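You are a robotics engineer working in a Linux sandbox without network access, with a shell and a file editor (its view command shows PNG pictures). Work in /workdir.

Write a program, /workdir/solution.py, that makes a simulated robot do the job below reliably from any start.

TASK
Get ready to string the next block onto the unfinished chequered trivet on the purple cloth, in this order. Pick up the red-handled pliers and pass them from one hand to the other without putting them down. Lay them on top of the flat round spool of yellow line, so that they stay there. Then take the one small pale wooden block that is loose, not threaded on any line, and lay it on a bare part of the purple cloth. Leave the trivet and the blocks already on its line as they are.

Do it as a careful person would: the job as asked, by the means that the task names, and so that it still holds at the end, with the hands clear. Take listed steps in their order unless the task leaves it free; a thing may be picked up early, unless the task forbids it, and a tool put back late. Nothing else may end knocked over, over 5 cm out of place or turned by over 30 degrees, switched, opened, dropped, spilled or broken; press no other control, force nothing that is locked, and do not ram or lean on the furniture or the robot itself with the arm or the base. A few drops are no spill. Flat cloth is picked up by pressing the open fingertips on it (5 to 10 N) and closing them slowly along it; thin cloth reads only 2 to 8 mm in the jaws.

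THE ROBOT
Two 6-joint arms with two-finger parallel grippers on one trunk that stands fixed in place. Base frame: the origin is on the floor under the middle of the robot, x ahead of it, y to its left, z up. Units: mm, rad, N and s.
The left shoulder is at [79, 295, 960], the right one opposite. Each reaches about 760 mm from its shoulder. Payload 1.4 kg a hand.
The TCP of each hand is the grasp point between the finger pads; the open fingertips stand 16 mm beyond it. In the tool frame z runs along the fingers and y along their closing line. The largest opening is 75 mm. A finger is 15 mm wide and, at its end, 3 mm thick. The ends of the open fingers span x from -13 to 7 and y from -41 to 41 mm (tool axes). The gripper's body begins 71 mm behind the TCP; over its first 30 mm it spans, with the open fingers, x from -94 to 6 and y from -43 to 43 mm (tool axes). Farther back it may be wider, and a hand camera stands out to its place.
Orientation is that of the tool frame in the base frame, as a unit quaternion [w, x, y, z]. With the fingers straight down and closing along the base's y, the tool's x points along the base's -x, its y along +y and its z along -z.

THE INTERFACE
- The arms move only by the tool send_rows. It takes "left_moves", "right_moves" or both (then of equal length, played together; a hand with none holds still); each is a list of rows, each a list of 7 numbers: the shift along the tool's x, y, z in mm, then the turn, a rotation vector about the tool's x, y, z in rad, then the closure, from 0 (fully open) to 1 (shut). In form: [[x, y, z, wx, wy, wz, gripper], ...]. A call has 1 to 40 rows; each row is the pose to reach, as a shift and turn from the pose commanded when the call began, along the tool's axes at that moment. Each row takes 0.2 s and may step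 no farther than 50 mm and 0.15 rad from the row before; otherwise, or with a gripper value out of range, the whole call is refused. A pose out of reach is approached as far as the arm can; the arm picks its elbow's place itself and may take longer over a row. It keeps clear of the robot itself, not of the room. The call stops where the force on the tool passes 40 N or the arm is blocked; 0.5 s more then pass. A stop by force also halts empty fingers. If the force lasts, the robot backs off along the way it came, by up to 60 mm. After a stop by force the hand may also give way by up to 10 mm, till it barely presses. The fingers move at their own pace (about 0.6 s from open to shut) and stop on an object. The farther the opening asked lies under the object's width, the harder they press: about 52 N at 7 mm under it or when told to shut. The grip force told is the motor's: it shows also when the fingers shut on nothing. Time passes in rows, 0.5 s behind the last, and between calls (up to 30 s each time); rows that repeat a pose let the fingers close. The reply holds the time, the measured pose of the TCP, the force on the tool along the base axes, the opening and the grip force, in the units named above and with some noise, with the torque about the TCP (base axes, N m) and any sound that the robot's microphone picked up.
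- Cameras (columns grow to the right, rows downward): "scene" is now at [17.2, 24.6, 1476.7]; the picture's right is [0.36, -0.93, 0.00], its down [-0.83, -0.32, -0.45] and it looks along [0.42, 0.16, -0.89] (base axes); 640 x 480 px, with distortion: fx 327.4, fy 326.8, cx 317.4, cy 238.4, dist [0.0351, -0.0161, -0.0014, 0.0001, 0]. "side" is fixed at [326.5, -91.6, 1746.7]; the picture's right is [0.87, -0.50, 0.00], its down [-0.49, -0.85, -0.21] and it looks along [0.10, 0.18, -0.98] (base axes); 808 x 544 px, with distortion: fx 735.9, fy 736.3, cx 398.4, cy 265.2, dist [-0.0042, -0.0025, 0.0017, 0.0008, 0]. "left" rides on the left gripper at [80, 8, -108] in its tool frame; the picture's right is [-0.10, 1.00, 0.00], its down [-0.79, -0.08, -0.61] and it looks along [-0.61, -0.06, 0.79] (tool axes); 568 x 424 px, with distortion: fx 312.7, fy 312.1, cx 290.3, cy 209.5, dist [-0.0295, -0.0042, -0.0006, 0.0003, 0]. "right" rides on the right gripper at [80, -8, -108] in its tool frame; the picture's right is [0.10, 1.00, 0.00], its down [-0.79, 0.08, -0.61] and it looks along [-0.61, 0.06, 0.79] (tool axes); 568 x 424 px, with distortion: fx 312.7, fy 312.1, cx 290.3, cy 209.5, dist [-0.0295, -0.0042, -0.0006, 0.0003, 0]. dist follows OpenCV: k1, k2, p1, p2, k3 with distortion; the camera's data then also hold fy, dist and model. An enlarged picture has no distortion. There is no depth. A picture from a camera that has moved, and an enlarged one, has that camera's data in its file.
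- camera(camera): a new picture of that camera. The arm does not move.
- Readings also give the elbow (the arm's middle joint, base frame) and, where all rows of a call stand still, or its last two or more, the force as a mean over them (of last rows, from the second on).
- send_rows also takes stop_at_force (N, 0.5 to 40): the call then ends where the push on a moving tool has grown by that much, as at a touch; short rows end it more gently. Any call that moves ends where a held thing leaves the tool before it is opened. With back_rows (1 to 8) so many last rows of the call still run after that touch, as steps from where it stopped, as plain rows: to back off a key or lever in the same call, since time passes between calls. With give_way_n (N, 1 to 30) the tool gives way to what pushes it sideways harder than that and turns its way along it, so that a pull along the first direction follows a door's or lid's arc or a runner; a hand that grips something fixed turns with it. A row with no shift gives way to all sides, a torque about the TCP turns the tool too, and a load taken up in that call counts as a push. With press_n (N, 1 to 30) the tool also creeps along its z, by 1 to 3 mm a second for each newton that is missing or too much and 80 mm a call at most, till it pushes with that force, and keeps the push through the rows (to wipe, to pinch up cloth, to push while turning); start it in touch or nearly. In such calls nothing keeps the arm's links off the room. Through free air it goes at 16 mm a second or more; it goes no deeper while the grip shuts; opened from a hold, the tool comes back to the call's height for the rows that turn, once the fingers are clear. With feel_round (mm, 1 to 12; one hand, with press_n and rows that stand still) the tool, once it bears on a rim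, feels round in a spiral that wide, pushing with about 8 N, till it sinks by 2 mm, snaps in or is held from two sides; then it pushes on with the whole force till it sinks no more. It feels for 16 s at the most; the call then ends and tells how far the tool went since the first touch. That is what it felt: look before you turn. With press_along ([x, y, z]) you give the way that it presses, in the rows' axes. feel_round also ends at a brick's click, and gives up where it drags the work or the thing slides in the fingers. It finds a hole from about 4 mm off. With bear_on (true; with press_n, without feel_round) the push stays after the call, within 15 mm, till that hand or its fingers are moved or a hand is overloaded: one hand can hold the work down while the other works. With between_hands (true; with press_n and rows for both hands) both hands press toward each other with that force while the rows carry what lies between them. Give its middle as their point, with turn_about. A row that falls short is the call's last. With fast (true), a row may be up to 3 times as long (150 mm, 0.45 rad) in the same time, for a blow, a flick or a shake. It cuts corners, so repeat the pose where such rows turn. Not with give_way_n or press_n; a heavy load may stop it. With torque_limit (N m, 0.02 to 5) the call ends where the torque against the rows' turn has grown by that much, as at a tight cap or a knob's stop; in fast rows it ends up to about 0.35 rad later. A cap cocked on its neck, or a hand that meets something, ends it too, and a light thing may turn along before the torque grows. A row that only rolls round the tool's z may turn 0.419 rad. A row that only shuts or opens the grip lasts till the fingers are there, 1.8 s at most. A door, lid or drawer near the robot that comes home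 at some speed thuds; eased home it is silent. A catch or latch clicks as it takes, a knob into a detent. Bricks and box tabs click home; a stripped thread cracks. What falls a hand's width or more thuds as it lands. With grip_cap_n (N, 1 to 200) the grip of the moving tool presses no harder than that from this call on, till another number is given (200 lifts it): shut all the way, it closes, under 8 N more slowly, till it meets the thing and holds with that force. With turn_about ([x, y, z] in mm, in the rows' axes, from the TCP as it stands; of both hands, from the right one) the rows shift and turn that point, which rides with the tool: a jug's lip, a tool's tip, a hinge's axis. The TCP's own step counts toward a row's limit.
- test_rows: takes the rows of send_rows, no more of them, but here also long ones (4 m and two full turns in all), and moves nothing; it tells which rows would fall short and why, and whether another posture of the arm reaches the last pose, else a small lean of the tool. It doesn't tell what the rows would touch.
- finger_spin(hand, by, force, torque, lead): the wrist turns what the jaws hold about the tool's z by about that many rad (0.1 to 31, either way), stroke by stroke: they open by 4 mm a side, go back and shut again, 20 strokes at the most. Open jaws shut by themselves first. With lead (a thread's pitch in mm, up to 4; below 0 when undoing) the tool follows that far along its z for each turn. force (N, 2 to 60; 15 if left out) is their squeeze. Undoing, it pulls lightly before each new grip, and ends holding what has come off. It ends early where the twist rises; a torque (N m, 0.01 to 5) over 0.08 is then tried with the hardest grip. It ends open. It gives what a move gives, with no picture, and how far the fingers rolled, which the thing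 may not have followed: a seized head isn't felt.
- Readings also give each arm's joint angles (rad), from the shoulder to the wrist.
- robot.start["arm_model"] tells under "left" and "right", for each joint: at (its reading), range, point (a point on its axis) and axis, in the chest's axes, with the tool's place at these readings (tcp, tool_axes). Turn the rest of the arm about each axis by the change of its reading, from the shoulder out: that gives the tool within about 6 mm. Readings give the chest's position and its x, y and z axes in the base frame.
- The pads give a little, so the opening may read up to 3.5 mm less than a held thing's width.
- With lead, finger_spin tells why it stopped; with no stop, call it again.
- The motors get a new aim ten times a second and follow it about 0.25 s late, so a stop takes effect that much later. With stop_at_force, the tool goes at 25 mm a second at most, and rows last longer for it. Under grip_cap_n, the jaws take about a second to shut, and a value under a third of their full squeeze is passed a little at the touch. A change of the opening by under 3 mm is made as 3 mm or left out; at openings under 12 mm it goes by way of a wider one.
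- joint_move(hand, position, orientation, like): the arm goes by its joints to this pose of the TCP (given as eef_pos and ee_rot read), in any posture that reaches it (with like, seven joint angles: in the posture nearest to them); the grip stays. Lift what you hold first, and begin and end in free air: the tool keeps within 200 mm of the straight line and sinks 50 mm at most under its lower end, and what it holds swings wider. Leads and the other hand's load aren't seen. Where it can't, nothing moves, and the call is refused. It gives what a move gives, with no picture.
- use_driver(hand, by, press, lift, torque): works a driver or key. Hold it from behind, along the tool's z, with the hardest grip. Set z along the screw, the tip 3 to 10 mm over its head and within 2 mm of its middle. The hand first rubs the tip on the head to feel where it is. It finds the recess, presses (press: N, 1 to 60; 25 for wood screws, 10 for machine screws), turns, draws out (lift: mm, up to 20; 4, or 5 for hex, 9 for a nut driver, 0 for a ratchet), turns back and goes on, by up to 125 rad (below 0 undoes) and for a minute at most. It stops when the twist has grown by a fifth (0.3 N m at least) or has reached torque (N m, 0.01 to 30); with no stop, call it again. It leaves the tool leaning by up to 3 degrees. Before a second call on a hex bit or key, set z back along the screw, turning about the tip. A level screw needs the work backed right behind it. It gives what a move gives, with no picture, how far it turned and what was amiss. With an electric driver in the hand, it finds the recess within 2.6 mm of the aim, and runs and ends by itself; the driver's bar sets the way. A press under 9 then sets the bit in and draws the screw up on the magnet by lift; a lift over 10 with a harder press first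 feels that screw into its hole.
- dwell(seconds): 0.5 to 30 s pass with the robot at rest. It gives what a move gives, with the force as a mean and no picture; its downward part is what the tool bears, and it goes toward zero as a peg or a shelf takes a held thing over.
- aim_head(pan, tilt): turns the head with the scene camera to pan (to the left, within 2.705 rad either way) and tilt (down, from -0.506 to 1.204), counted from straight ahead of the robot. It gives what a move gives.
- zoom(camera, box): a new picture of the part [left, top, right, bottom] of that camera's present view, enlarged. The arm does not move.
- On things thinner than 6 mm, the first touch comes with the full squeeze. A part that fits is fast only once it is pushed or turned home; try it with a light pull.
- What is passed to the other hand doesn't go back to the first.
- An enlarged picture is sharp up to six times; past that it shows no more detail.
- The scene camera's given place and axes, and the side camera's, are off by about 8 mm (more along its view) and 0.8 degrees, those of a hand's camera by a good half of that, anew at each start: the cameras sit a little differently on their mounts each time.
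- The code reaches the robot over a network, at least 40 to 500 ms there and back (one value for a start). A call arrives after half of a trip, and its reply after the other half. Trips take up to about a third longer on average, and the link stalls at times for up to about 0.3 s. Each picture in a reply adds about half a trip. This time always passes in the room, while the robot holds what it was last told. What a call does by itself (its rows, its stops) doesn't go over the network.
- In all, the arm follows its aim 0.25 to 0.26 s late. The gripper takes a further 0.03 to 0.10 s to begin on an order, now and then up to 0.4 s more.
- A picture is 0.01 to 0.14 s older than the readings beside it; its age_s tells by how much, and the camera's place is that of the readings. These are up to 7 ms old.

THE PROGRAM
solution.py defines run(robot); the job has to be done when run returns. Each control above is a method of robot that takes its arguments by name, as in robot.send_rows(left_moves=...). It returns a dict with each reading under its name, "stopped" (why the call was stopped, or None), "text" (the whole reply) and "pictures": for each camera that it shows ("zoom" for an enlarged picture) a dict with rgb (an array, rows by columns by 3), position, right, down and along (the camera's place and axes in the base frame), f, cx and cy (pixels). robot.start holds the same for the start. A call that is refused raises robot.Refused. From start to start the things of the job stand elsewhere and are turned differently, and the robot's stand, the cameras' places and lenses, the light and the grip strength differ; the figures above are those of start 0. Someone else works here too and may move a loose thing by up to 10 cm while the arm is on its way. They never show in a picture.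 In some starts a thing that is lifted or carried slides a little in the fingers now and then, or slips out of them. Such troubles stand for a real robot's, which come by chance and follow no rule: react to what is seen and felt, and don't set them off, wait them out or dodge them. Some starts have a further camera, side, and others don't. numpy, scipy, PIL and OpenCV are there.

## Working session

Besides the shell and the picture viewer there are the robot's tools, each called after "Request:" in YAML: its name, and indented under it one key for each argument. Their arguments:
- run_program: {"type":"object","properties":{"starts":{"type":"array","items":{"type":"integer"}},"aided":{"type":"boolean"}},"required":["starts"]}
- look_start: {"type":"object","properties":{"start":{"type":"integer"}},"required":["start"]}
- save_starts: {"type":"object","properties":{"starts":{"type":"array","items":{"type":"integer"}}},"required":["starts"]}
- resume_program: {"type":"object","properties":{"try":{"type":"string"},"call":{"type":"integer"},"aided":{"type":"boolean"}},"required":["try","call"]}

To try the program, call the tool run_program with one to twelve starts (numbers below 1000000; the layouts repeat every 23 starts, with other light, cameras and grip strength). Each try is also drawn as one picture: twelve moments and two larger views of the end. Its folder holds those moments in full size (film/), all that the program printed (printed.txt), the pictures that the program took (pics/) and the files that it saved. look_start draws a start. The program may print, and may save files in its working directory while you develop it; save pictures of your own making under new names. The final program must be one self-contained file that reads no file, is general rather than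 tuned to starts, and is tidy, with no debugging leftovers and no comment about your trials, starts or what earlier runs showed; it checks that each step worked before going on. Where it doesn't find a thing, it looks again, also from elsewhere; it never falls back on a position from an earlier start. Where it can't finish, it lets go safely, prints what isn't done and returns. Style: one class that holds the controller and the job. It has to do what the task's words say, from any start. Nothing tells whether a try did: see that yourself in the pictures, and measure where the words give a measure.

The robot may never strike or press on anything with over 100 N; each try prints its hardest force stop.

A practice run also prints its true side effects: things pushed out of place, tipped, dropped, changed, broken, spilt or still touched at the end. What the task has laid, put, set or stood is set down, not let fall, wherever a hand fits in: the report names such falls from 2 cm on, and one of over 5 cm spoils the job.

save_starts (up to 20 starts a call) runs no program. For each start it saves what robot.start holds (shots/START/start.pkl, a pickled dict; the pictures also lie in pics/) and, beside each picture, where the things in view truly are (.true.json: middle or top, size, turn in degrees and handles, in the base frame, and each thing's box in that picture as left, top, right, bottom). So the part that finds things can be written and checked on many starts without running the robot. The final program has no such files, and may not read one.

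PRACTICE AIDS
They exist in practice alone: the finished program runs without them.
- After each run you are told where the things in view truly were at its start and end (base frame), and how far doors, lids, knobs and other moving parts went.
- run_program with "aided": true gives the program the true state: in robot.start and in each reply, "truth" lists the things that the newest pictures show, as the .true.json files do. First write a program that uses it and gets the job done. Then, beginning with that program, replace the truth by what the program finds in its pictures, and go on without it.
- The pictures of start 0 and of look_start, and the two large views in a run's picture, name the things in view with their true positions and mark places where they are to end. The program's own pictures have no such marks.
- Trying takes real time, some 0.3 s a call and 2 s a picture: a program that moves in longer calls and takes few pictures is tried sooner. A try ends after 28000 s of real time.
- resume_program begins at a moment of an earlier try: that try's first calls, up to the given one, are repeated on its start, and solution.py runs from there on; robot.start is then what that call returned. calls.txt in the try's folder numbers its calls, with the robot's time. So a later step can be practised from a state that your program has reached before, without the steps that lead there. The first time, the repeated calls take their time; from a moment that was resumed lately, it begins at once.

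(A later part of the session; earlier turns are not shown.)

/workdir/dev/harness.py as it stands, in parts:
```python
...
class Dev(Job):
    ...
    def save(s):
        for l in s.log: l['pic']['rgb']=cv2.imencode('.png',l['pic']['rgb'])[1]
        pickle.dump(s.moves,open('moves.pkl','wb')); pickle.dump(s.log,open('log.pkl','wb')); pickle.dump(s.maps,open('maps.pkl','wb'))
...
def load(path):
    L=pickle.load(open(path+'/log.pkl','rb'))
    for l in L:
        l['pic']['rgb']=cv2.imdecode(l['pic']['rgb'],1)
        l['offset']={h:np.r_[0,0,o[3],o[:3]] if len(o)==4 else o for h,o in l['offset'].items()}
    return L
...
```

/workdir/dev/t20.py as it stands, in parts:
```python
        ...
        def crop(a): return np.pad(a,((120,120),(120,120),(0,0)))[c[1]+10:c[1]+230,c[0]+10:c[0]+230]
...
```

View /workdir/dev/m166.png

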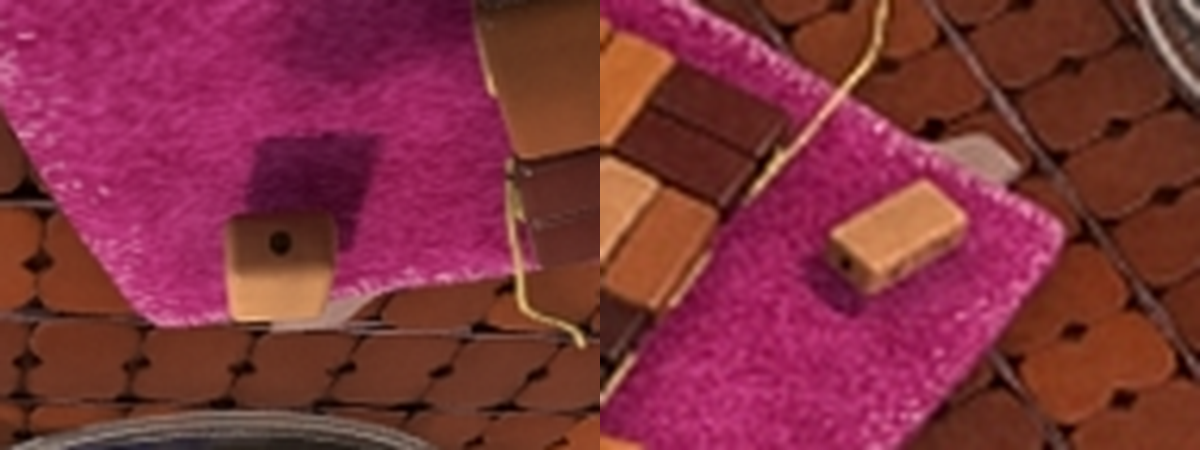

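Request:
resume_program:
  try: "032_start166"
  call: 124
  aided: true

```text
start 166: the program ran to its end; ended at 403 s after 1 calls; force stops 0; side effects: none; picture: runs/033_start166/film.png
truly, at the start (base frame, mm): pliers middle [228.0, 334.0, 768.0], turned -47.0 degrees; line spool middle [602.0, 40.0, 771.0], turned 57.0 degrees; pale wooden block middle [709.0, 131.0, 764.0], turned 30.0 degrees; microfibre cloth middle [491.0, 216.0, 761.0], its own corners [[456.0, 336.0, 762.0], [381.0, 153.0, 762.0], [527.0, 93.0, 762.0], [601.0, 282.0, 762.0]], 100% lying open; block pair middle [427.0, 191.0, 767.0], turned to -0.1 degrees (shut 0.0, open 16.0); block pair middle [434.0, 216.0, 767.0], turned to -0.1 degrees (shut 0.0, open 16.0); block pair middle [442.0, 241.0, 767.0], turned to -1.5 degrees (shut 0.0, open 16.0); block pair middle [449.0, 265.0, 767.0], turned to 0.0 degrees (shut 0.0, open 16.0); inner strung block middle [452.0, 186.0, 766.0], turned -17.0 degrees; block pair middle [459.0, 208.0, 766.0], turned to -0.1 degrees (shut 0.0, open 16.0); outer strung block middle [446.0, 160.0, 766.0], turned -3.0 degrees; block pair middle [457.0, 290.0, 767.0], turned to 0.1 degrees (shut 0.0, open 16.0); block pair middle [466.0, 233.0, 766.0], turned to -0.8 degrees (shut 0.0, open 16.0); block pair middle [474.0, 258.0, 766.0], turned to 0.0 degrees (shut 0.0, open 16.0); working line middle [424.0, 116.0, 762.0]; block pair middle [476.0, 176.0, 766.0], turned to -0.1 degrees (shut 0.0, open 16.0)
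truly, at the end (base frame, mm): pliers middle [597.0, 45.0, 790.0], turned 30.0 degrees; line spool middle [605.0, 41.0, 771.0], turned 57.0 degrees; pale wooden block middle [511.0, 121.0, 771.0], turned -33.0 degrees; microfibre cloth middle [491.0, 215.0, 761.0], its own corners [[457.0, 336.0, 762.0], [381.0, 153.0, 762.0], [524.0, 93.0, 762.0], [601.0, 280.0, 762.0]], 100% lying open; rubber stamp middle [682.0, -307.0, 797.0], turned -135.0 degrees
truly, parts that move: block pair turns from 0 (shut) to 16 (open) degrees: -0.1 at the start, -0.1 to -0.1 on the way, -0.1 at the end; block pair turns from 0 (shut) to 16 (open) degrees: -0.1 at the start, -0.1 to -0.1 on the way, -0.1 at the end; block pair turns from 0 (shut) to 16 (open) degrees: -1.5 at the start, -1.5 to -1.5 on the way, -1.5 at the end; block pair turns from 0 (shut) to 16 (open) degrees: 0 at the start, 0 to 0.1 on the way, 0.1 at the end; block pair turns from 0 (shut) to 16 (open) degrees: -0.1 at the start, -0.1 to -0.1 on the way, -0.1 at the end; block pair turns from 0 (shut) to 16 (open) degrees: 0.1 at the start, 0.1 to 0.1 on the way, 0.1 at the end; block pair turns from 0 (shut) to 16 (open) degrees: -0.8 at the start, -0.8 to -0.8 on the way, -0.8 at the end; block pair turns from 0 (shut) to 16 (open) degrees: 0 at the start, 0 to 0 on the way, 0 at the end
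{'name': 'pale wooden block', 'centre': [511.0, 121.0, 771.0], 'size': [25.0, 13.0, 8.0], 'yaw': -33.0, 'tilt': 16, 'foot_top_z': [763.0, 778.0]}
{'name': 'microfibre cloth', 'centre': [491.0, 215.0, 761.0], 'corners': [[524.0, 93.0, 762.0], [601.0, 280.0, 762.0], [457.0, 336.0, 762.0], [381.0, 153.0, 762.0]], 'top_z': 762.0, 'own_corners': [[457.0, 336.0, 762.0], [381.0, 153.0, 762.0], [524.0, 93.0, 762.0], [601.0, 280.0, 762.0]], 'lies_open': 1.0}
```

```bash
cd /workdir && cp dev/job_v032.py solution.py; sed -n '/    def laying(/,/    def nearest_hand/p;/    def block_grasp/,/    def block_pull/p' dev/job.py
```

```text
    def laying(self, hand, place, held=None):
        """How to lay what the hand holds, or would hold, on a place; the opening is that for letting go."""
        name, grip = held = held or self.held[hand]
        yaw, pitch, lean = grid_of(np.radians(np.arange(0, 360, 10)), [0, -0.8, 0.8, -1.6, 1.6, -2.6, 2.6],
                                   [0, -1.3, 1.3])
        slant = np.stack([lean, pitch, 0 * yaw], 1)
        axes = turned(yaw[:, None] * UP) @ grip[1].T @ turned(slant * SLANTS[name])
        poses = place[0] - axes @ placed(grip, BALANCE[name][None])[0], axes
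        span = placed(poses, span_of(held))
        opening = self.opening(hand) + RELEASE if held is self.held[hand] else {"pliers": 60, "block": 35}[name]
        feet = np.concatenate([span, placed(poses, fingertips(opening - RELEASE))], 1)
        lowest = np.where(level_distance(feet, place[0]) < SPOOL_RADIUS, feet[..., 2], np.inf).min(1)
        poses[0][:, 2] += place[0][2] - lowest
        cost = self.approach_cost(hand, poses, opening, held, 18) + dot(slant, slant)
        if name == "block":
            cost += (short_of(on_map(distance_from(self.trivet), span).min(1), 18) / 5) ** 2
        else:
            cost += (short_of(on_map(self.off_clutter, span).min(1), 25) / 9) ** 2
            if self.places["block"] and self.places["cloth"]:
                block = self.places["block"][0]
                ways = [off_segment(span, block, block + 160 * unit((end - block) * [1, 1, 0])).min(1)
                        for end in (self.places["cloth"][0], arm_base(self.nearest_hand("cloth")))]
                cost += (short_of(np.min(ways, 0), 70) / 16) ** 2
        return *cheapest(cost, poses), opening

    def laying_costs(self, hand, name, place, spots, flips, tilts):
        """What laying a thing would cost after each grasp: so far along it, with the hand so turned and so tilted."""
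        grasps, index = np.unique(np.stack(np.broadcast_arrays(spots, flips, tilts), 1), axis=0, return_inverse=True)
        grips = (inverse(standing(np.array([spot, 0, 0]), pointing_down(flip, tilt), 0, -ORIGIN_HEIGHT[name]))
                 for spot, flip, tilt in grasps)
        return np.array([self.laying(hand, place, (name, grip))[0] for grip in grips])[index.ravel()]

    def nearest_hand(self, name):
    def block_grasp(self, hand, block):
        """How to take the lying block so that it can be laid on the cloth."""
        flip, skew, tilt = grid_of([0, np.pi], np.radians(np.arange(-18, 19, 6)), np.radians(np.arange(-20, 43, 4)))
        awkward = ((skew / 0.2) ** 2 + (tilt / 0.6) ** 2
                   + self.laying_costs(hand, "block", self.places["cloth"], 0, 0, tilt))
        plans = []
        for across, width in ((0, BLOCK[1]), (np.pi / 2, BLOCK[0])):
            opening = width + 22
            poses = standing(block[0], pointing_down(yaw_of(block) + across + flip + skew, tilt), opening, TABLE)
            cost = self.approach_cost(hand, poses, opening, None, 18) + awkward + across
            plans.append((*cheapest(cost, poses), opening))
        return min(plans, key=lambda plan: plan[0])

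    def block_pull(self, hand, block):
```

```bash
cd /workdir && grep -n "^SLANTS" dev/job.py; python - <<'E'
import json,glob,numpy as np
C=np.array([[-0.10,1,0],[-0.79,-0.08,-0.61],[-0.61,-0.06,0.79]]).T; u,s,v=np.linalg.svd(C); C=u@v
for f in sorted(glob.glob('runs/032_start166/pics/*_left.json'))[-16:]:
    p=json.load(open(f)); A=np.stack([p['right'],p['down'],p['along']],1); R=A@C.T; t=np.array(p['position'])-R@[80,8,-108]
    print(f[-13:-5],t.round(1),'yaw %.0f pitch %.1f roll %.1f'%(np.degrees(np.arctan2(-R[1,0],-R[0,0])),np.degrees(np.arcsin(-R[2,0])),np.degrees(np.arcsin(R[2,1]))))
E
sed -n '/    def setback_cost/,/    def laying(/p' dev/job.py; python - <<'E'
import sys,glob,pickle
out=[]
for d in sorted(glob.glob('/workdir/runs/02[1235]_*')):
    try: L=pickle.load(open(d+'/log.pkl','rb'))
    except Exception: continue
    b=L[-1]['T'].get('pale wooden block')
    if b: out.append(b['tilt'])
print(sorted(out))
E
```

```text
594:SLANTS = {"pliers": 0.1, "block": 0.2}
057_left [540.8  10.  910.2] yaw 10 pitch 0.3 roll -83.0
110_left [625.3 137.8 841.3] yaw 25 pitch 36.6 roll 1.2
112_left [637.3 138.1 805.6] yaw 24 pitch 37.7 roll 0.9
114_left [648.1 141.7 793.5] yaw 25 pitch 38.5 roll -0.1
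117_left [653.7 144.8 775. ] yaw 25 pitch 38.7 roll -0.1
120_left [639.2 135.5 828.3] yaw 26 pitch 39.1 roll -0.9
122_left [478.3 118.2 846.4] yaw 10 pitch 38.9 roll -0.8
125_left [488.6 124.8 814.8] yaw 9 pitch 39.0 roll -0.1
127_left [499.3 125.4 794.7] yaw 9 pitch 39.4 roll -0.2
129_left [515.4 124.3 779.6] yaw 10 pitch 40.9 roll -1.3
131_left [498.7 120.9 825.5] yaw 10 pitch 40.9 roll -1.6
133_left [484.  140.1 841.1] yaw -30 pitch 39.2 roll -1.2
136_left [491.7 134.1 817. ] yaw -29 pitch 38.7 roll -1.4
138_left [498.9 126.5 796. ] yaw -30 pitch 39.4 roll -1.4
140_left [509.5 121.6 780.6] yaw -30 pitch 40.8 roll -0.9
146_left [491.2 131.4 826.4] yaw -30 pitch 40.3 roll -0.9
    def setback_cost(self, poses):
        """Extra cost of tool poses like those at which something went wrong."""
        return sum(2 * np.exp(-dot(poses[0] - position, poses[0] - position) / 30 ** 2
                              - angle_between(poses[1], axes) ** 2 / 0.3 ** 2) for position, axes in self.setbacks)

    def approach_cost(self, hand, poses, opening, held, wanted_gap):
        """Cost of working at these poses and of coming down to them."""
        cost = 0.4 * angle_between(poses[1], self.pose(hand)[1]) + self.setback_cost(poses)
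        wanted_room = 15 + 5 * (WEIGHTS[held[0]] if held else 0)
        for distance in (0, 30, HOVER):
            q, room = self.solve(hand, backed_off(poses, distance))
            gap = self.clearance(hand, q, opening, held, landing=True)
            cost = cost + np.where((room < 2) | (gap < 4), np.inf, (short_of(room, wanted_room) / 10) ** 2
                                   + (short_of(gap, wanted_gap) / 7) ** 2)
        return cost

    def laying(self, hand, place, held=None):
[0, 0, 0, 0, 0, 0, 0, 2, 2, 2, 2, 2, 3, 3, 3, 3, 3, 3, 3, 3, 3, 3, 3, 3, 3, 3, 3, 3, 4, 4, 4, 4, 4, 4, 4, 4, 4, 5, 5, 5, 6, 6]
```

```bash
cd /workdir && cmp solution.py dev/job_v032.py && cmp solution.py dev/job.py && echo same && wc -l solution.py && ls runs | tail -20
```

```text
same
1621 solution.py
027_start163
027_start164
027_start165
028_start161
029_start152
030_start163
031_start164
032_start155
032_start166
032_start167
032_start168
032_start169
032_start170
032_start171
032_start172
032_start173
032_start174
032_start175
032_start176
033_start166
```

```bash
cd /workdir && cat dev/parts/f_job.py
```

```text
    # ------------------------------------------------------------------------------------------ taking and laying

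    def holder(self, name):
        return next((hand for hand in SIDE if self.held[hand] and self.held[hand][0] == name), None)

    def come_down(self, hand, name, planner):
        """Lands a hand as the planner has it for a thing or a place, looking afresh at each stage.

        Gives the plan that was followed, or None with the hand up again.
        """
        self.park(OTHER[hand])
        loaded = bool(self.held[hand])
        for attempt in range(5):
            place, held = self.places[name], self.held[hand]
            plan = cost, goal, opening, *_ = planner(hand, place)
            if cost == np.inf:
                break
            if not loaded and opening != self.asked[hand]:
                self.grip(hand, opening)
            hover, (position, axes) = backed_off(goal, HOVER), self.pose(hand)
            there = attempt and np.linalg.norm(hover[0] - position) < 45 and angle_between(hover[1], axes) < 0.35
            going = there or self.travel(hand, hover) and self.sight(hand, name)
            if going and attempt:       # the first plan only serves to get a close look
                if self.descend(hand, name, goal, place, held):
                    return plan
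                going = self.rise(hand) and self.places[name] and self.sight(hand, name)
            if attempt or not going:
                self.setbacks.append(goal)
            if not going or loaded != bool(self.held[hand]):
                break
        self.rise(hand)
        return None

    def descend(self, hand, name, planned, place, held):
        """Goes down in stages, following the thing, till the hand bears lightly.

        The goal was planned for this place and load.  False if it no longer fits them, or was missed.
        """
        def followed():
            now = self.places[name]
            position = planned[0] + now[0] - place[0]
            if name == "pliers":
                position = compose(now, compose(inverse(place), planned))[0]
            swung = name != "spool" and angle_between(now[1], place[1]) > 0.3
            slid = held and not self.holds_as(hand, held)
            return None if swung or slid or level_distance(position, planned[0]) > 14 else (position, planned[1])

        goal = followed()
        for distance, pace in ((40, 8), (18, 4), (0, 4)):
            moved = goal and (self.line(hand, backed_off(goal, distance), pace) if distance else self.land(hand, goal))
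            goal = moved and self.sight(hand, name) and followed()
        position = self.pose(hand)[0]
        return bool(goal) and level_distance(position, goal[0]) < 9 and position[2] < goal[0][2] + 12

    def land(self, hand, goal):
        """Presses down at a pose.  Where nothing holds the soft arm up, the hand is higher than believed."""
        aim = goal[0] - PRESS * UP, goal[1]
        for correction in (0, 5, 5):
            self.offset[hand][2] += correction
            if not self.line(hand, aim, pace=4, learn=False):
                return False
            if self.pose(hand)[0][2] > aim[0][2] + 2.5:
                break
        return True

    def holds_as(self, hand, held):
        """Whether the hand still holds its load about as it did."""
        return bool(self.held[hand]) and np.abs(span_of(self.held[hand]) - span_of(held)).max() < 12

    def ease(self, hand):
        """Takes the push off a hand that has landed, so that its fingers drag nothing as they move."""
        position, axes = self.pose(hand)
        self.line(hand, (position + EASE * UP, axes), pace=4, learn=False, start=(position - PRESS * UP, axes))

    def pick_up(self, hand, name, planner, force):
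        if not self.come_down(hand, name, planner):
            return False
        if on_map(distance_from(self.bare), placed(self.pose(hand), fingertips(self.opening(hand)))).min() < 20:
            self.ease(hand)
        pose, wide = compose(inverse(self.pose(hand)), self.places[name]), self.asked[hand]
        self.grip(hand, 0, force)
        if self.opening(hand) < {"pliers": 18, "block": 3}[name]:
            self.setbacks.append(self.pose(hand))
            self.grip(hand, wide)
            self.rise(hand)
            return False
        self.held[hand] = name, squared_up(pose)
        self.note(name, None)
        self.rise(hand)
        if self.held[hand]:
            self.look(hand)
        return bool(self.held[hand])

    def put_down(self, hand, place):
        """Sets what the hand holds down on a place and draws back.  Gives the pose that it was left in, or None."""
        if not self.come_down(hand, place, self.laying):
            return None
        pose = compose(self.pose(hand), self.held[hand][1])
        self.release(hand)
        return pose

    def release(self, hand):
        """Lets go of a load that has landed, opening only a little till the fingers are clear."""
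        landed, opening = self.pose(hand), self.opening(hand)
        self.ease(hand)
        self.held[hand] = None
        self.grip(hand, opening + RELEASE)
        self.line(hand, backed_off(landed, 12), pace=4)
        self.grip(hand, opening + RELEASE + 12)
        self.rise(hand)

    def hand_over(self, giver, taker):
        """The giver holds the pliers out; the taker grips them from their far face and draws them away."""
        self.park(taker)
        self.grip(taker, FULL_OPENING)
        offered = self.held[giver][1]
        grip = self.taking(taker, pads_on(offered)[0], np.arcsin(offered[1][2, 0]))[1]
        offer = self.meeting(giver, taker, grip)
        self.setbacks.append(offer)         # should it come to another try, that will be made differently
        if not self.travel(giver, offer):
            return
        self.check_grip(giver, self.hand_picture(giver))
        if not self.held[giver]:
            return
        pliers = compose(compose(self.pose(giver), self.held[giver][1]), TURNED_OVER)
        if not self.travel(taker, compose(pliers, backed_off(grip, STAND_OFF))):
            return
        seen = self.close_in(taker, grip, pliers)
        if seen:
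            self.held[taker], self.held[giver], self.taker = ("pliers", seen), None, taker
            pliers = compose(self.pose(taker), seen)
        self.grip(giver if seen else taker, FULL_OPENING)
        if not self.line(taker, compose(pliers, backed_off(compose(inverse(pliers), self.pose(taker)), HOVER)), pace=7):
            self.line(giver, compose(self.pose(giver), (np.array([0, 0, -40.0]), np.eye(3))), pace=7)
        self.check_grip(taker, self.hand_picture(taker))

    def close_in(self, taker, grip, pliers):
        """Comes up to offered pliers by the hand's own camera and grips them.  Gives their pose in it, or None."""
        offer, spread = self.held[OTHER[taker]], np.repeat([15, 0.1], 3)
        pivot = pads_on(offer[1]) * [1, -1, -1]
        for distance in (55, 26, 0, 0, 0, 0):
            seen, match, _ = fit_held_pliers(self.hand_picture(taker), compose(inverse(self.pose(taker)), pliers),
                                             spread, pivot)[0]
            if match < 0.58 or not self.held[OTHER[taker]]:
                break
            pliers, spread = compose(self.pose(taker), seen), np.repeat([4, 0.03], 3)
            if (np.abs(inverse(seen)[0] - grip[0]) < [6, 4, 3]).all():
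                self.grip(taker, 0)
                return seen if self.opening(taker) > (20 if grip[0][0] > 30 else 43) else None
            if not self.line(taker, compose(pliers, backed_off(grip, distance)), pace=6):
                break
        return None

    def pull(self, name, hands, planner):
        """Slides a thing with the best placed of these hands, and looks where it has got to."""
        hand = min(hands, key=lambda side: planner(side, self.places[name])[0])
        plan = self.come_down(hand, name, planner)
        if not plan:
            return False
        (position, axes), (opening, way), start = self.pose(hand), plan[2:], self.places[name][0]
        pressed = position - 1.5 * PRESS * UP
        self.grip(hand, 0, 25)
        self.line(hand, (pressed + way, axes), pace=4, learn=False, start=(pressed, axes))
        self.grip(hand, opening)
        self.rise(hand)
        self.note(name, self.find(self.look(hand), name, self.where(name) & within(start + way / 2, 110)))
        return bool(self.places[name])

    def bring_in_reach(self, name, hands, bearable):
        """Slides a thing that lies too far or too near till one of these hands can grasp it.  False if it is lost."""
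        grasp, pull = (self.block_grasp, self.block_pull) if name == "block" else (self.pliers_grasp, self.pliers_pull)
        for pulls in range(4):
            cost = min(grasp(hand, self.places[name])[0] for hand in hands)
            if cost < bearable + 3 * pulls or not self.pull(name, hands, pull):
                break
        return bool(self.places[name])

    # ------------------------------------------------------------------------------------------ the job

    def pass_pliers(self):
        giver = self.holder("pliers")
        if not giver:
            if self.places["block"] and level_distance(self.places["block"][0], self.places["spool"][0]) < 160:
                self.bring_in_reach("block", SIDE, 4.5)       # before the pliers are in the way
            if not (self.locate("pliers") and self.bring_in_reach("pliers", SIDE, 18)):
                return
            giver = min(SIDE, key=lambda hand: self.pliers_grasp(hand, self.places["pliers"])[0]
                        + min(self.taking(OTHER[hand], 50, 0.2)[0], 100))
            if not self.pick_up(giver, "pliers", self.pliers_grasp, 200):
                return
        self.hand_over(giver, OTHER[giver])

    def lay_pliers(self):
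        hand = self.taker
        if not self.held[hand]:
            if not self.locate("pliers"):
                return
            if self.off_centre(self.places["pliers"]) == np.inf:
                self.bring_in_reach("pliers", [hand], 40)
            if not (self.places["pliers"] and self.pick_up(hand, "pliers", self.pliers_grasp, 200)):
                return
        left_as = self.put_down(hand, "spool")
        if left_as:
            level = lying(*left_as[0][:2], yaw_of(left_as), self.places["spool"][0][2] + PLIERS_HALF_HEIGHT)
            pliers = track_thing(self.look(hand), "pliers", level, 8)
            self.laid["pliers"] = bool(pliers) and self.off_centre(pliers) < WELL_LAID
            self.note("pliers", pliers)
            self.survey()

    def lay_block(self):
        hand = self.holder("block")
        if not hand:
            if not (self.locate("block") and self.bring_in_reach("block", SIDE, 4.5)):
                return
            hand = min(SIDE, key=lambda side: self.block_grasp(side, self.places["block"])[0])
            if not self.pick_up(hand, "block", self.block_grasp, 25):
                return
        left_as = self.put_down(hand, "cloth")
        if left_as:
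            block = track_thing(self.look(hand), "block", lying(*left_as[0][:2], yaw_of(left_as), TABLE + 6), 6)
            self.note("block", block)
            self.survey()
            block = self.places["block"] or block
            self.laid["block"] = self.laid["pliers"] and bool(block) and on_map(self.bare, block[0])

    def let_go(self):
        """Sets down whatever a hand still holds on the freest part of the table near it or, failing that, below it."""
        for hand in SIDE:
            for reach in (430, 560):
                if self.held[hand]:
                    off_reach = np.abs(level_distance(MAP_GRID, arm_base(hand)) - reach)
                    self.places["table"] = best_spot(np.minimum(self.free, 100) - off_reach), np.eye(3)
                    self.put_down(hand, "table")
            if self.held[hand]:
                position, axes = self.pose(hand)
                feet = placed((position, axes), np.vstack([span_of(self.held[hand]), hand_hull(self.opening(hand))]))
                drop = (feet[:, 2] - on_map(self.relief, feet)).min() + PRESS
                self.line(hand, (position - drop * UP, axes), pace=5, learn=False)
                self.release(hand)

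    def steps_left(self):
        steps = [(self.taker, self.pass_pliers, "pass the pliers from one hand to the other"),
                 (self.laid["pliers"], self.lay_pliers, "lay the pliers on the spool"),
                 (self.laid["block"], self.lay_block, "lay the loose block on the cloth")]
        return [(step, words) for done, step, words in steps if not done]

    def work(self):
        for hand in SIDE:
            self.hand_picture(hand)
        tries = {}
        while self.steps_left():
            step, words = self.steps_left()[0]
            tries[words] = tries.get(words, 0) + 1
            if tries[words] > TRIES:
                break
            try:
                if self.locate("cloth") and self.locate("spool"):
                    step()
            except self.robot.Refused as refusal:
                print("A call was refused:", refusal)
        self.let_go()
        for hand in SIDE:
            self.park(hand)
        for _, words in self.steps_left():
            print("Not done:", words)


def run(robot):
    Job(robot).work()
```

```bash
cd /workdir && ls runs/033_start166 runs/032_start166 && cat runs/033_start166/printed.txt | head -30; sed -n 100,400p runs/032_start166/calls.txt | cut -c1-200 | tail -80; ls runs/032_start166/pics | grep png | tail -40
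```

```text
runs/032_start166:
calls.txt
film
film.png
pics
printed.txt
solution.py

runs/033_start166:
calls.txt
film
film.png
pics
printed.txt
solution.py
{'name': 'pale wooden block', 'centre': [511.0, 121.0, 771.0], 'size': [25.0, 13.0, 8.0], 'yaw': -33.0, 'tilt': 16, 'foot_top_z': [763.0, 778.0]}
{'name': 'microfibre cloth', 'centre': [491.0, 215.0, 761.0], 'corners': [[524.0, 93.0, 762.0], [601.0, 280.0, 762.0], [457.0, 336.0, 762.0], [381.0, 153.0, 762.0]], 'top_z': 762.0, 'own_corners': [[457.0, 336.0, 762.0], [381.0, 153.0, 762.0], [524.0, 93.0, 762.0], [601.0, 280.0, 762.0]], 'lies_open': 1.0}
100 356.4 s send_rows
101 356.6 s camera
102 360.2 s send_rows
103 360.5 s camera
104 366.8 s send_rows
105 367.1 s camera
106 369.8 s send_rows
107 370.1 s camera
108 373.4 s send_rows
109 373.7 s camera
110 377.1 s send_rows
111 377.4 s camera
112 379.7 s send_rows
113 380.9 s send_rows
114 382.9 s send_rows
115 384.1 s send_rows
116 386.9 s send_rows
117 387.1 s camera
118 394.1 s send_rows
119 399.1 s send_rows
120 400.4 s aim_head
121 400.7 s camera
122 401.2 s zoom
123 401.6 s zoom
124 402.1 s zoom
125 402.5 s zoom
042_left.png
045_left.png
047_left.png
051_left.png
057_left.png
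061_right.png
064_right.png
067_right.png
069_right.png
075_right.png
082_right.png
085_right.png
087_right.png
090_right.png
096_right.png
101_scene.png
102_zoom.png
103_zoom.png
104_zoom.png
105_zoom.png
110_left.png
112_left.png
114_left.png
117_left.png
120_left.png
122_left.png
125_left.png
127_left.png
129_left.png
131_left.png
133_left.png
136_left.png
138_left.png
140_left.png
146_left.png
151_scene.png
152_zoom.png
153_zoom.png
154_zoom.png
155_zoom.png
```

```bash
cd /workdir && cat dev/parts/e_plan.py
```

```text
    # ------------------------------------------------------------------------------------------ choosing poses
    # Each plan gives (cost, tool pose, opening, ...) for a thing's pose; the cost is inf where it can't be done.

    def setback_cost(self, poses):
        """Extra cost of tool poses like those at which something went wrong."""
        return sum(2 * np.exp(-dot(poses[0] - position, poses[0] - position) / 30 ** 2
                              - angle_between(poses[1], axes) ** 2 / 0.3 ** 2) for position, axes in self.setbacks)

    def approach_cost(self, hand, poses, opening, held, wanted_gap):
        """Cost of working at these poses and of coming down to them."""
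        cost = 0.4 * angle_between(poses[1], self.pose(hand)[1]) + self.setback_cost(poses)
        wanted_room = 15 + 5 * (WEIGHTS[held[0]] if held else 0)
        for distance in (0, 30, HOVER):
            q, room = self.solve(hand, backed_off(poses, distance))
            gap = self.clearance(hand, q, opening, held, landing=True)
            cost = cost + np.where((room < 2) | (gap < 4), np.inf, (short_of(room, wanted_room) / 10) ** 2
                                   + (short_of(gap, wanted_gap) / 7) ** 2)
        return cost

    def laying(self, hand, place, held=None):
        """How to lay what the hand holds, or would hold, on a place; the opening is that for letting go."""
        name, grip = held = held or self.held[hand]
        yaw, pitch, lean = grid_of(np.radians(np.arange(0, 360, 10)), [0, -0.8, 0.8, -1.6, 1.6, -2.6, 2.6],
                                   [0, -1.3, 1.3])
        slant = np.stack([lean, pitch, 0 * yaw], 1)
        axes = turned(yaw[:, None] * UP) @ grip[1].T @ turned(slant * SLANTS[name])
        poses = place[0] - axes @ placed(grip, BALANCE[name][None])[0], axes
        span = placed(poses, span_of(held))
        opening = self.opening(hand) + RELEASE if held is self.held[hand] else {"pliers": 60, "block": 35}[name]
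        feet = np.concatenate([span, placed(poses, fingertips(opening - RELEASE))], 1)
        lowest = np.where(level_distance(feet, place[0]) < SPOOL_RADIUS, feet[..., 2], np.inf).min(1)
        poses[0][:, 2] += place[0][2] - lowest
        cost = self.approach_cost(hand, poses, opening, held, 18) + dot(slant, slant)
        if name == "block":
            cost += (short_of(on_map(distance_from(self.trivet), span).min(1), 18) / 5) ** 2
        else:
            cost += (short_of(on_map(self.off_clutter, span).min(1), 25) / 9) ** 2
            if self.places["block"] and self.places["cloth"]:
                block = self.places["block"][0]
                ways = [off_segment(span, block, block + 160 * unit((end - block) * [1, 1, 0])).min(1)
                        for end in (self.places["cloth"][0], arm_base(self.nearest_hand("cloth")))]
                cost += (short_of(np.min(ways, 0), 70) / 16) ** 2
        return *cheapest(cost, poses), opening

    def laying_costs(self, hand, name, place, spots, flips, tilts):
        """What laying a thing would cost after each grasp: so far along it, with the hand so turned and so tilted."""
        grasps, index = np.unique(np.stack(np.broadcast_arrays(spots, flips, tilts), 1), axis=0, return_inverse=True)
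        grips = (inverse(standing(np.array([spot, 0, 0]), pointing_down(flip, tilt), 0, -ORIGIN_HEIGHT[name]))
                 for spot, flip, tilt in grasps)
        return np.array([self.laying(hand, place, (name, grip))[0] for grip in grips])[index.ravel()]

    def nearest_hand(self, name):
        return min(SIDE, key=lambda hand: level_distance(self.places[name][0], arm_base(hand)))

    def pliers_grasp(self, hand, pliers):
        """How to take lying pliers, if it can be with their handles in view.

        The first hand takes the head and leaves their middle free for the second.  A grip on the head also shuts them.
        """
        flip, tilt, lean, skew = grid_of([0, np.pi], np.radians(np.arange(-30, 46, 7.5)),
                                         [0, -0.12, 0.12, -0.22, 0.22], [0, -0.25, 0.25])
        yaw = yaw_of(pliers) + flip + skew
        axes = turned(lean[:, None] * heading(yaw)) @ pointing_down(yaw, tilt)
        awkward = flip + ((tilt * np.cos(flip) - 0.15) / 0.45) ** 2 + (lean / 0.08) ** 2 + (skew / 0.15) ** 2
        plans, support = [], pliers[0][2] - PLIERS_HALF_HEIGHT
        for spot, extra in ({-18: 0, 0: 1, -40: 1.5, 50: 3} if self.taker else {50: 0, -45: 3, -62: 6}).items():
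            opening = 55.0 if spot > 30 else FULL_OPENING
            poses = standing(placed(pliers, np.array([[spot, 0, 0]]))[0], axes, opening, support)
            cost = self.approach_cost(hand, poses, opening, None, 25) + awkward + extra
            if spot < 30:
                cost += (self.gape * (HINGE[0] - spot) / 4) ** 2 if self.gape * (HINGE[0] - spot) < 14 else np.inf
            cost[(spot * np.cos(flip) <= 0) & (tilt < -0.3)] = np.inf     # the gripper's body would come down on them
            if self.taker and cost.min() < np.inf:
                good = cost < cost.min() + 8
                cost[good] += self.laying_costs(hand, "pliers", self.places["spool"], spot, flip[good], tilt[good])
                cost[~good] = np.inf
            plans.append((*cheapest(cost, poses), opening))
        return min(plans, key=lambda plan: plan[0])

    def taking(self, taker, held_at, lean):
        """How to take pliers from a hand that holds them so far along and leans so far towards their nose.

        The pose is given against the pliers' far face, and the fingers go a little deeper than on a table.
        The hands should form a V, since the wrists reach their ends where the hands face each other squarely.
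        """
        spots = [spot for spot in (0, -22, -40, 50) if abs(spot - held_at) > 30]
        spot, flip, tilt = grid_of(spots, [0, np.pi], np.radians(np.arange(-14, 29, 7)))
        cost = (self.laying_costs(taker, "pliers", self.places["spool"], spot, flip, tilt) + flip + (tilt / 0.5) ** 2
                + ((spot + 20) / 18) ** 2 + (short_of(np.abs(spot - held_at), 46) / 4) ** 2
                + (short_of(np.abs(lean + tilt * np.cos(flip)), 0.55) / 0.25) ** 2)
        poses = standing(spot[:, None] * [1.0, 0, 0], pointing_down(flip, tilt), 0, -PLIERS_HALF_HEIGHT - 4.5)
        return cheapest(cost, poses)

    def meeting(self, giver, taker, grip):
        """Where the giver offers the pliers: low over bare table in the taker's reach, with room for it to adjust."""
        pliers = self.held[giver][1]
        stances = compose(compose(pliers, TURNED_OVER), backed_off(grip, np.array([[0], [STAND_OFF]])))
        errors = turned(0.13 * np.array([[1, 0, 0], [-1, 0, 0], [0, 1, 0], [0, -1, 0]]))
        adjusted = stances[0], stances[1] @ errors
        free = self.free
        if self.places["block"]:
            free = np.minimum(free, 30 + distance_from(footprint("block", self.places["block"])))

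        def offers(choices):
            yaw, tilt, roll = choices[..., 3:].T
            axes = (pointing_down(SIDE[giver] * (yaw - np.pi / 2), np.pi / 2 + tilt)
                    @ turned(SIDE[giver] * roll[..., None] * UP))
            return choices[..., :3] - axes @ pliers[0], axes

        def cost(choices):
            offer = offers(choices)
            total = (0.5 * choices[:, 3] ** 2 + choices[:, 4] ** 2 + ((choices[:, 2] - TABLE) / 70) ** 2
                     + (short_of(on_map(free, choices[:, :3]), 75) / 30) ** 2 + 2 * self.setback_cost(offer)
                     + (short_of(560, level_distance(choices[:, :3], arm_base(taker))) / 50) ** 2)
            for hand, poses in ((giver, (offer[0][None], offer[1][None])), (taker, compose(offer, stances))):
                q, room = self.solve(hand, poses)
                gap = self.clearance(hand, q, FULL_OPENING, self.held[hand])
                total += ((short_of(room, 18) / 5) ** 2 + (short_of(gap, 50) / 10) ** 2).sum(0)
            room = self.solve(taker, compose(offer, (adjusted[0][..., None, :], adjusted[1][..., None, :, :])))[1]
            return total + (short_of(room.min((0, 1)), 12) / 4) ** 2

        searches = [minimise(cost, [520, 30, 880, 0, 0, roll], [90, 90, 25, 0.4, 0.2, 0.3], rounds=18)
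                    for roll in (-1.4, 0, 1.4)]
        return offers(min(searches, key=lambda search: search[1])[0])

    def block_grasp(self, hand, block):
        """How to take the lying block so that it can be laid on the cloth."""
        flip, skew, tilt = grid_of([0, np.pi], np.radians(np.arange(-18, 19, 6)), np.radians(np.arange(-20, 43, 4)))
        awkward = ((skew / 0.2) ** 2 + (tilt / 0.6) ** 2
                   + self.laying_costs(hand, "block", self.places["cloth"], 0, 0, tilt))
        plans = []
        for across, width in ((0, BLOCK[1]), (np.pi / 2, BLOCK[0])):
            opening = width + 22
            poses = standing(block[0], pointing_down(yaw_of(block) + across + flip + skew, tilt), opening, TABLE)
            cost = self.approach_cost(hand, poses, opening, None, 18) + awkward + across
            plans.append((*cheapest(cost, poses), opening))
        return min(plans, key=lambda plan: plan[0])

    def block_pull(self, hand, block):
        """How to hook shut fingers over a far block's edge and slide it nearer; the plan ends with that way."""
        away = block[0] - arm_base(hand)
        yaw, tilt, roll, veer, length, beyond = grid_of(
            np.arctan2(away[1], away[0]) + np.radians([-30, -15, 0, 15, 30]), np.radians(np.arange(32, 61, 4)),
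            [-np.pi / 2, np.pi / 2], np.radians([-18, 0, 18]), [50, 75, 100], [5, 8, 12])
        axes = pointing_down(yaw, tilt) @ turned(roll[:, None] * UP)
        far_edge = (heading(yaw) @ block[1] @ HULLS["block"].T).max(1)
        tip_height = short_of(beyond * np.tan(np.radians(80) - tilt), BLOCK[2])
        spot = block[0] + (far_edge + beyond)[:, None] * heading(yaw) - 7 * axes[..., 2]
        poses = standing(spot, axes, 0, TABLE + tip_height)
        way = -length[:, None] * heading(yaw + veer)
        goal = block[0] + way + short_of(BLOCK[2] / np.tan(np.radians(80) - tilt), beyond)[:, None] * heading(yaw)
        reach = level_distance(goal, arm_base(self.nearest_hand("cloth")))
        cost = (self.approach_cost(hand, poses, 0, None, 15)
                + self.approach_cost(hand, (poses[0] + way, axes), 0, None, 15)
                + (short_of(600, reach) / 18) ** 2 + (short_of(on_map(self.free, goal), 55) / 12) ** 2
                + (short_of(on_map(self.free, goal - way / 2), 30) / 5) ** 2
                + (short_of(on_map(distance_from(self.bare), goal), 30) / 6) ** 2
                + (veer / 0.3) ** 2 + length / 60 + (tilt / 0.9) ** 2 + ((12 - beyond) / 3.5) ** 2)
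        return *cheapest(cost, poses), 0.0, way[np.argmin(cost)]

    def pliers_pull(self, hand, pliers):
        """How to pinch one handle of awkwardly lying pliers and slide them out; the plan ends with that way."""
        side, knot, flip, skew, tilt, veer = grid_of([-1, 1], [1, 2, 4], [0, np.pi], np.radians(np.arange(-60, 61, 20)),
                                                     np.radians(np.arange(-30, 46, 15)), np.radians([-35, 0, 35]))
        swing, opening = -side * self.gape / 2, 38.0
        handle = HANDLE[knot] * np.stack([side ** 2, side, 0 * side], 1) - HINGE
        spot = placed(pliers, HINGE + dot(turned(swing[:, None] * UP), handle[:, None]))
        poses = standing(spot, pointing_down(yaw_of(pliers) + swing + flip + skew, tilt), opening, TABLE)
        inward = arm_base(hand) + [300, 0, 0] - pliers[0]
        way = 80 * heading(np.arctan2(inward[1], inward[0]) + veer)
        goal = placed((spot + way, turned(skew[:, None] * UP)), placed(pliers, HULLS["pliers"]) - spot[:, None])
        cost = (self.approach_cost(hand, poses, opening, None, 20)
                + self.approach_cost(hand, (poses[0] + way, poses[1]), opening, None, 20)
                + (short_of(on_map(self.free, goal).min(1), 20) / 6) ** 2
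                + (short_of(on_map(distance_from(self.bare), goal).min(1), 35) / 8) ** 2
                + (skew / 0.4) ** 2 + (tilt / 0.6) ** 2 + (veer / 0.6) ** 2)
        return *cheapest(cost, poses), opening, way[np.argmin(cost)]
```

```bash
cd /workdir && python3 - <<'E'
from PIL import Image, ImageDraw
ns=[110,112,114,117,120,122,125,127,129,131,133,136,138,140,146]
W,H=400,300
im=Image.new('RGB',(W*4,H*4))
for i,n in enumerate(ns):
    p=Image.open(f'runs/032_start166/pics/{n:03d}_left.png').convert('RGB')
    c=p.crop((160,120,420,315)).resize((W,H),Image.LANCZOS)
    ImageDraw.Draw(c).text((5,5),str(n),fill=(255,255,0))
    im.paste(c,((i%4)*W,(i//4)*H))
im.save('/tmp/m166.png')
E
```

```text
(no output)
```

View /tmp/m166.png

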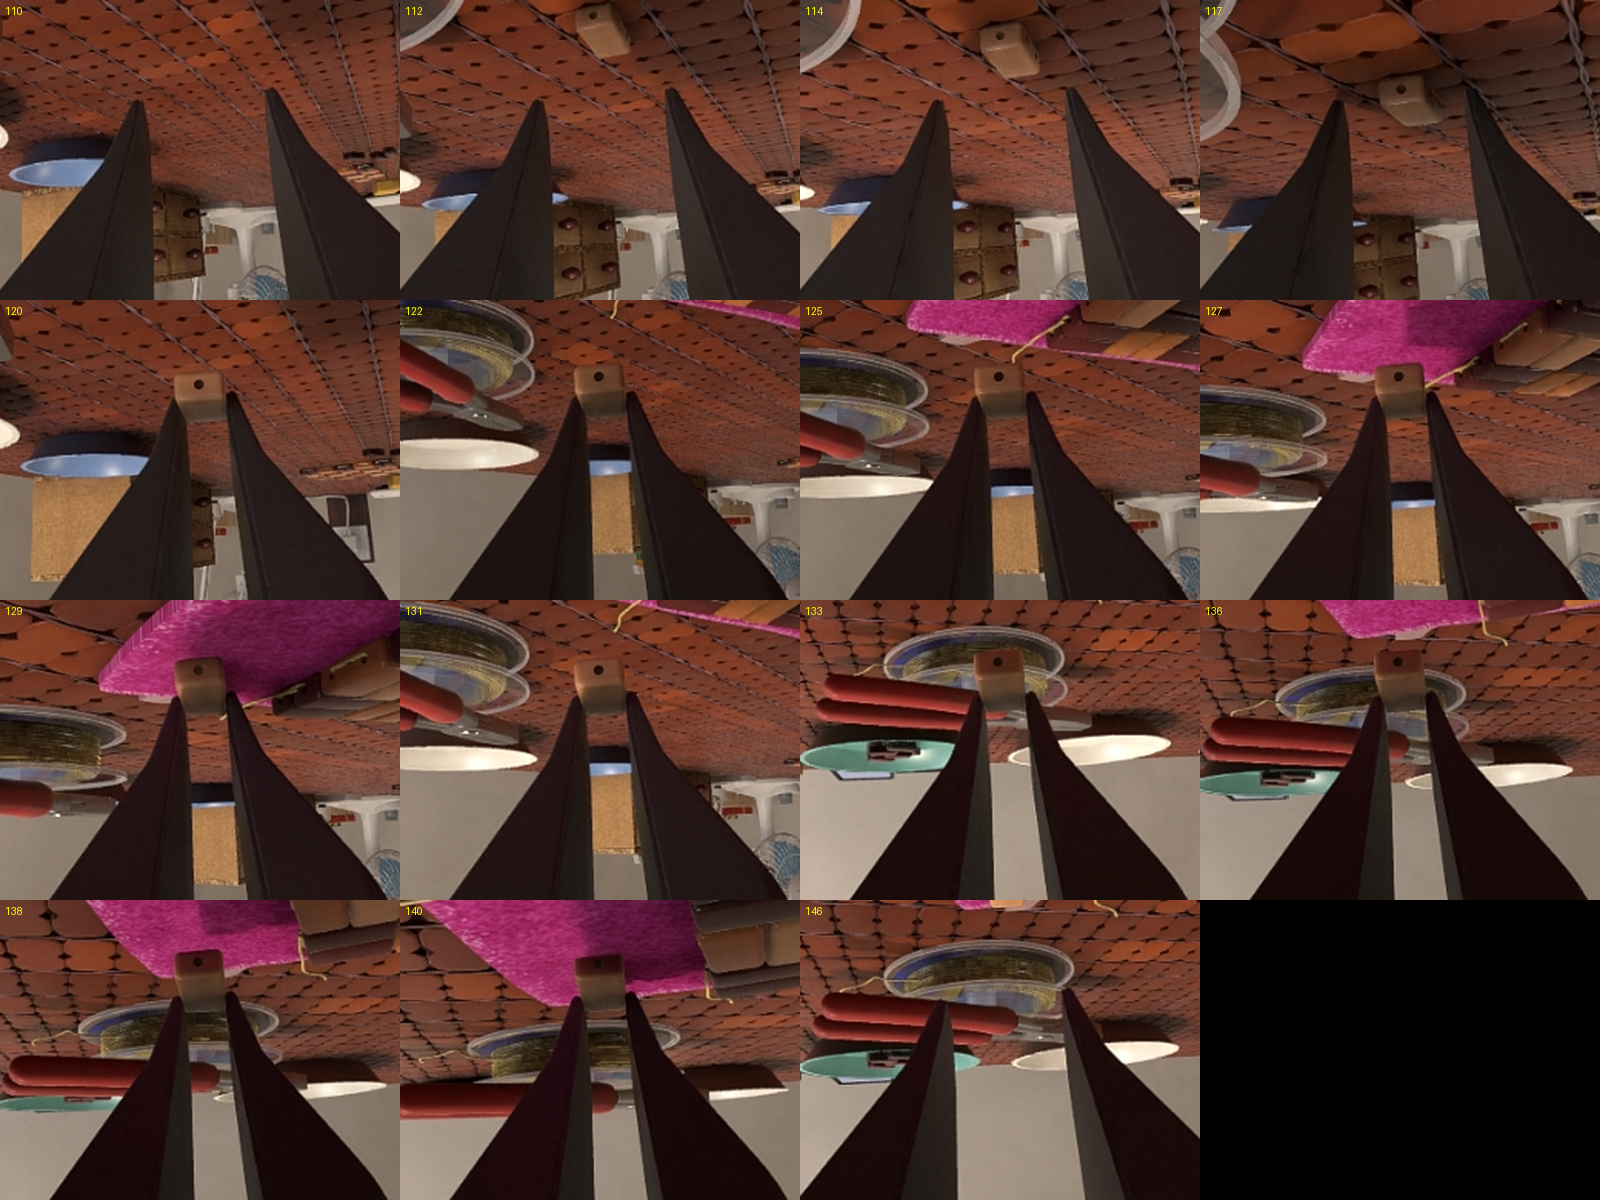

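```bash
cd /workdir && ls runs/032_start166/film runs/033_start166/film runs/033_start166/pics; cat runs/033_start166/solution.py | head -30; python3 - <<'E'
from PIL import Image, ImageDraw
im=Image.new('RGB',(1600,1200))
p=Image.open('runs/032_start166/pics/146_left.png').convert('RGB')
im.paste(p.crop((160,0,420,195)).resize((800,600),Image.LANCZOS),(0,0))
p=Image.open('runs/032_start166/pics/140_left.png').convert('RGB')
im.paste(p.crop((220,100,360,205)).resize((800,600),Image.LANCZOS),(800,0))
p=Image.open('runs/032_start166/pics/151_scene.png').convert('RGB')
im.paste(p.resize((800,600),Image.LANCZOS),(0,600))
p=Image.open('runs/032_start166/pics/152_zoom.png').convert('RGB')
im.paste(p.resize((800,600),Image.LANCZOS),(800,600))
im.save('/tmp/m166b.png')
E
```

```text
runs/032_start166/film:
00_0s.png
01_19s.png
02_47s.png
03_68s.png
04_103s.png
05_142s.png
06_188s.png
07_223s.png
08_267s.png
09_312s.png
10_370s.png
11_403s.png

runs/033_start166/film:
00_0s.png
01_36s.png
02_55s.png
03_90s.png
04_112s.png
05_150s.png
06_177s.png
07_210s.png
08_250s.png
09_306s.png
10_367s.png
11_403s.png

runs/033_start166/pics:
155_zoom.json
155_zoom.png
156_scene.json
156_scene.png
def run(robot):
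    r = robot.camera(camera="scene")
    T = r["truth"]; T = T["things"] if isinstance(T, dict) else T
    for t in T:
        if t["name"] in ("pale wooden block", "microfibre cloth"): print(t)
```

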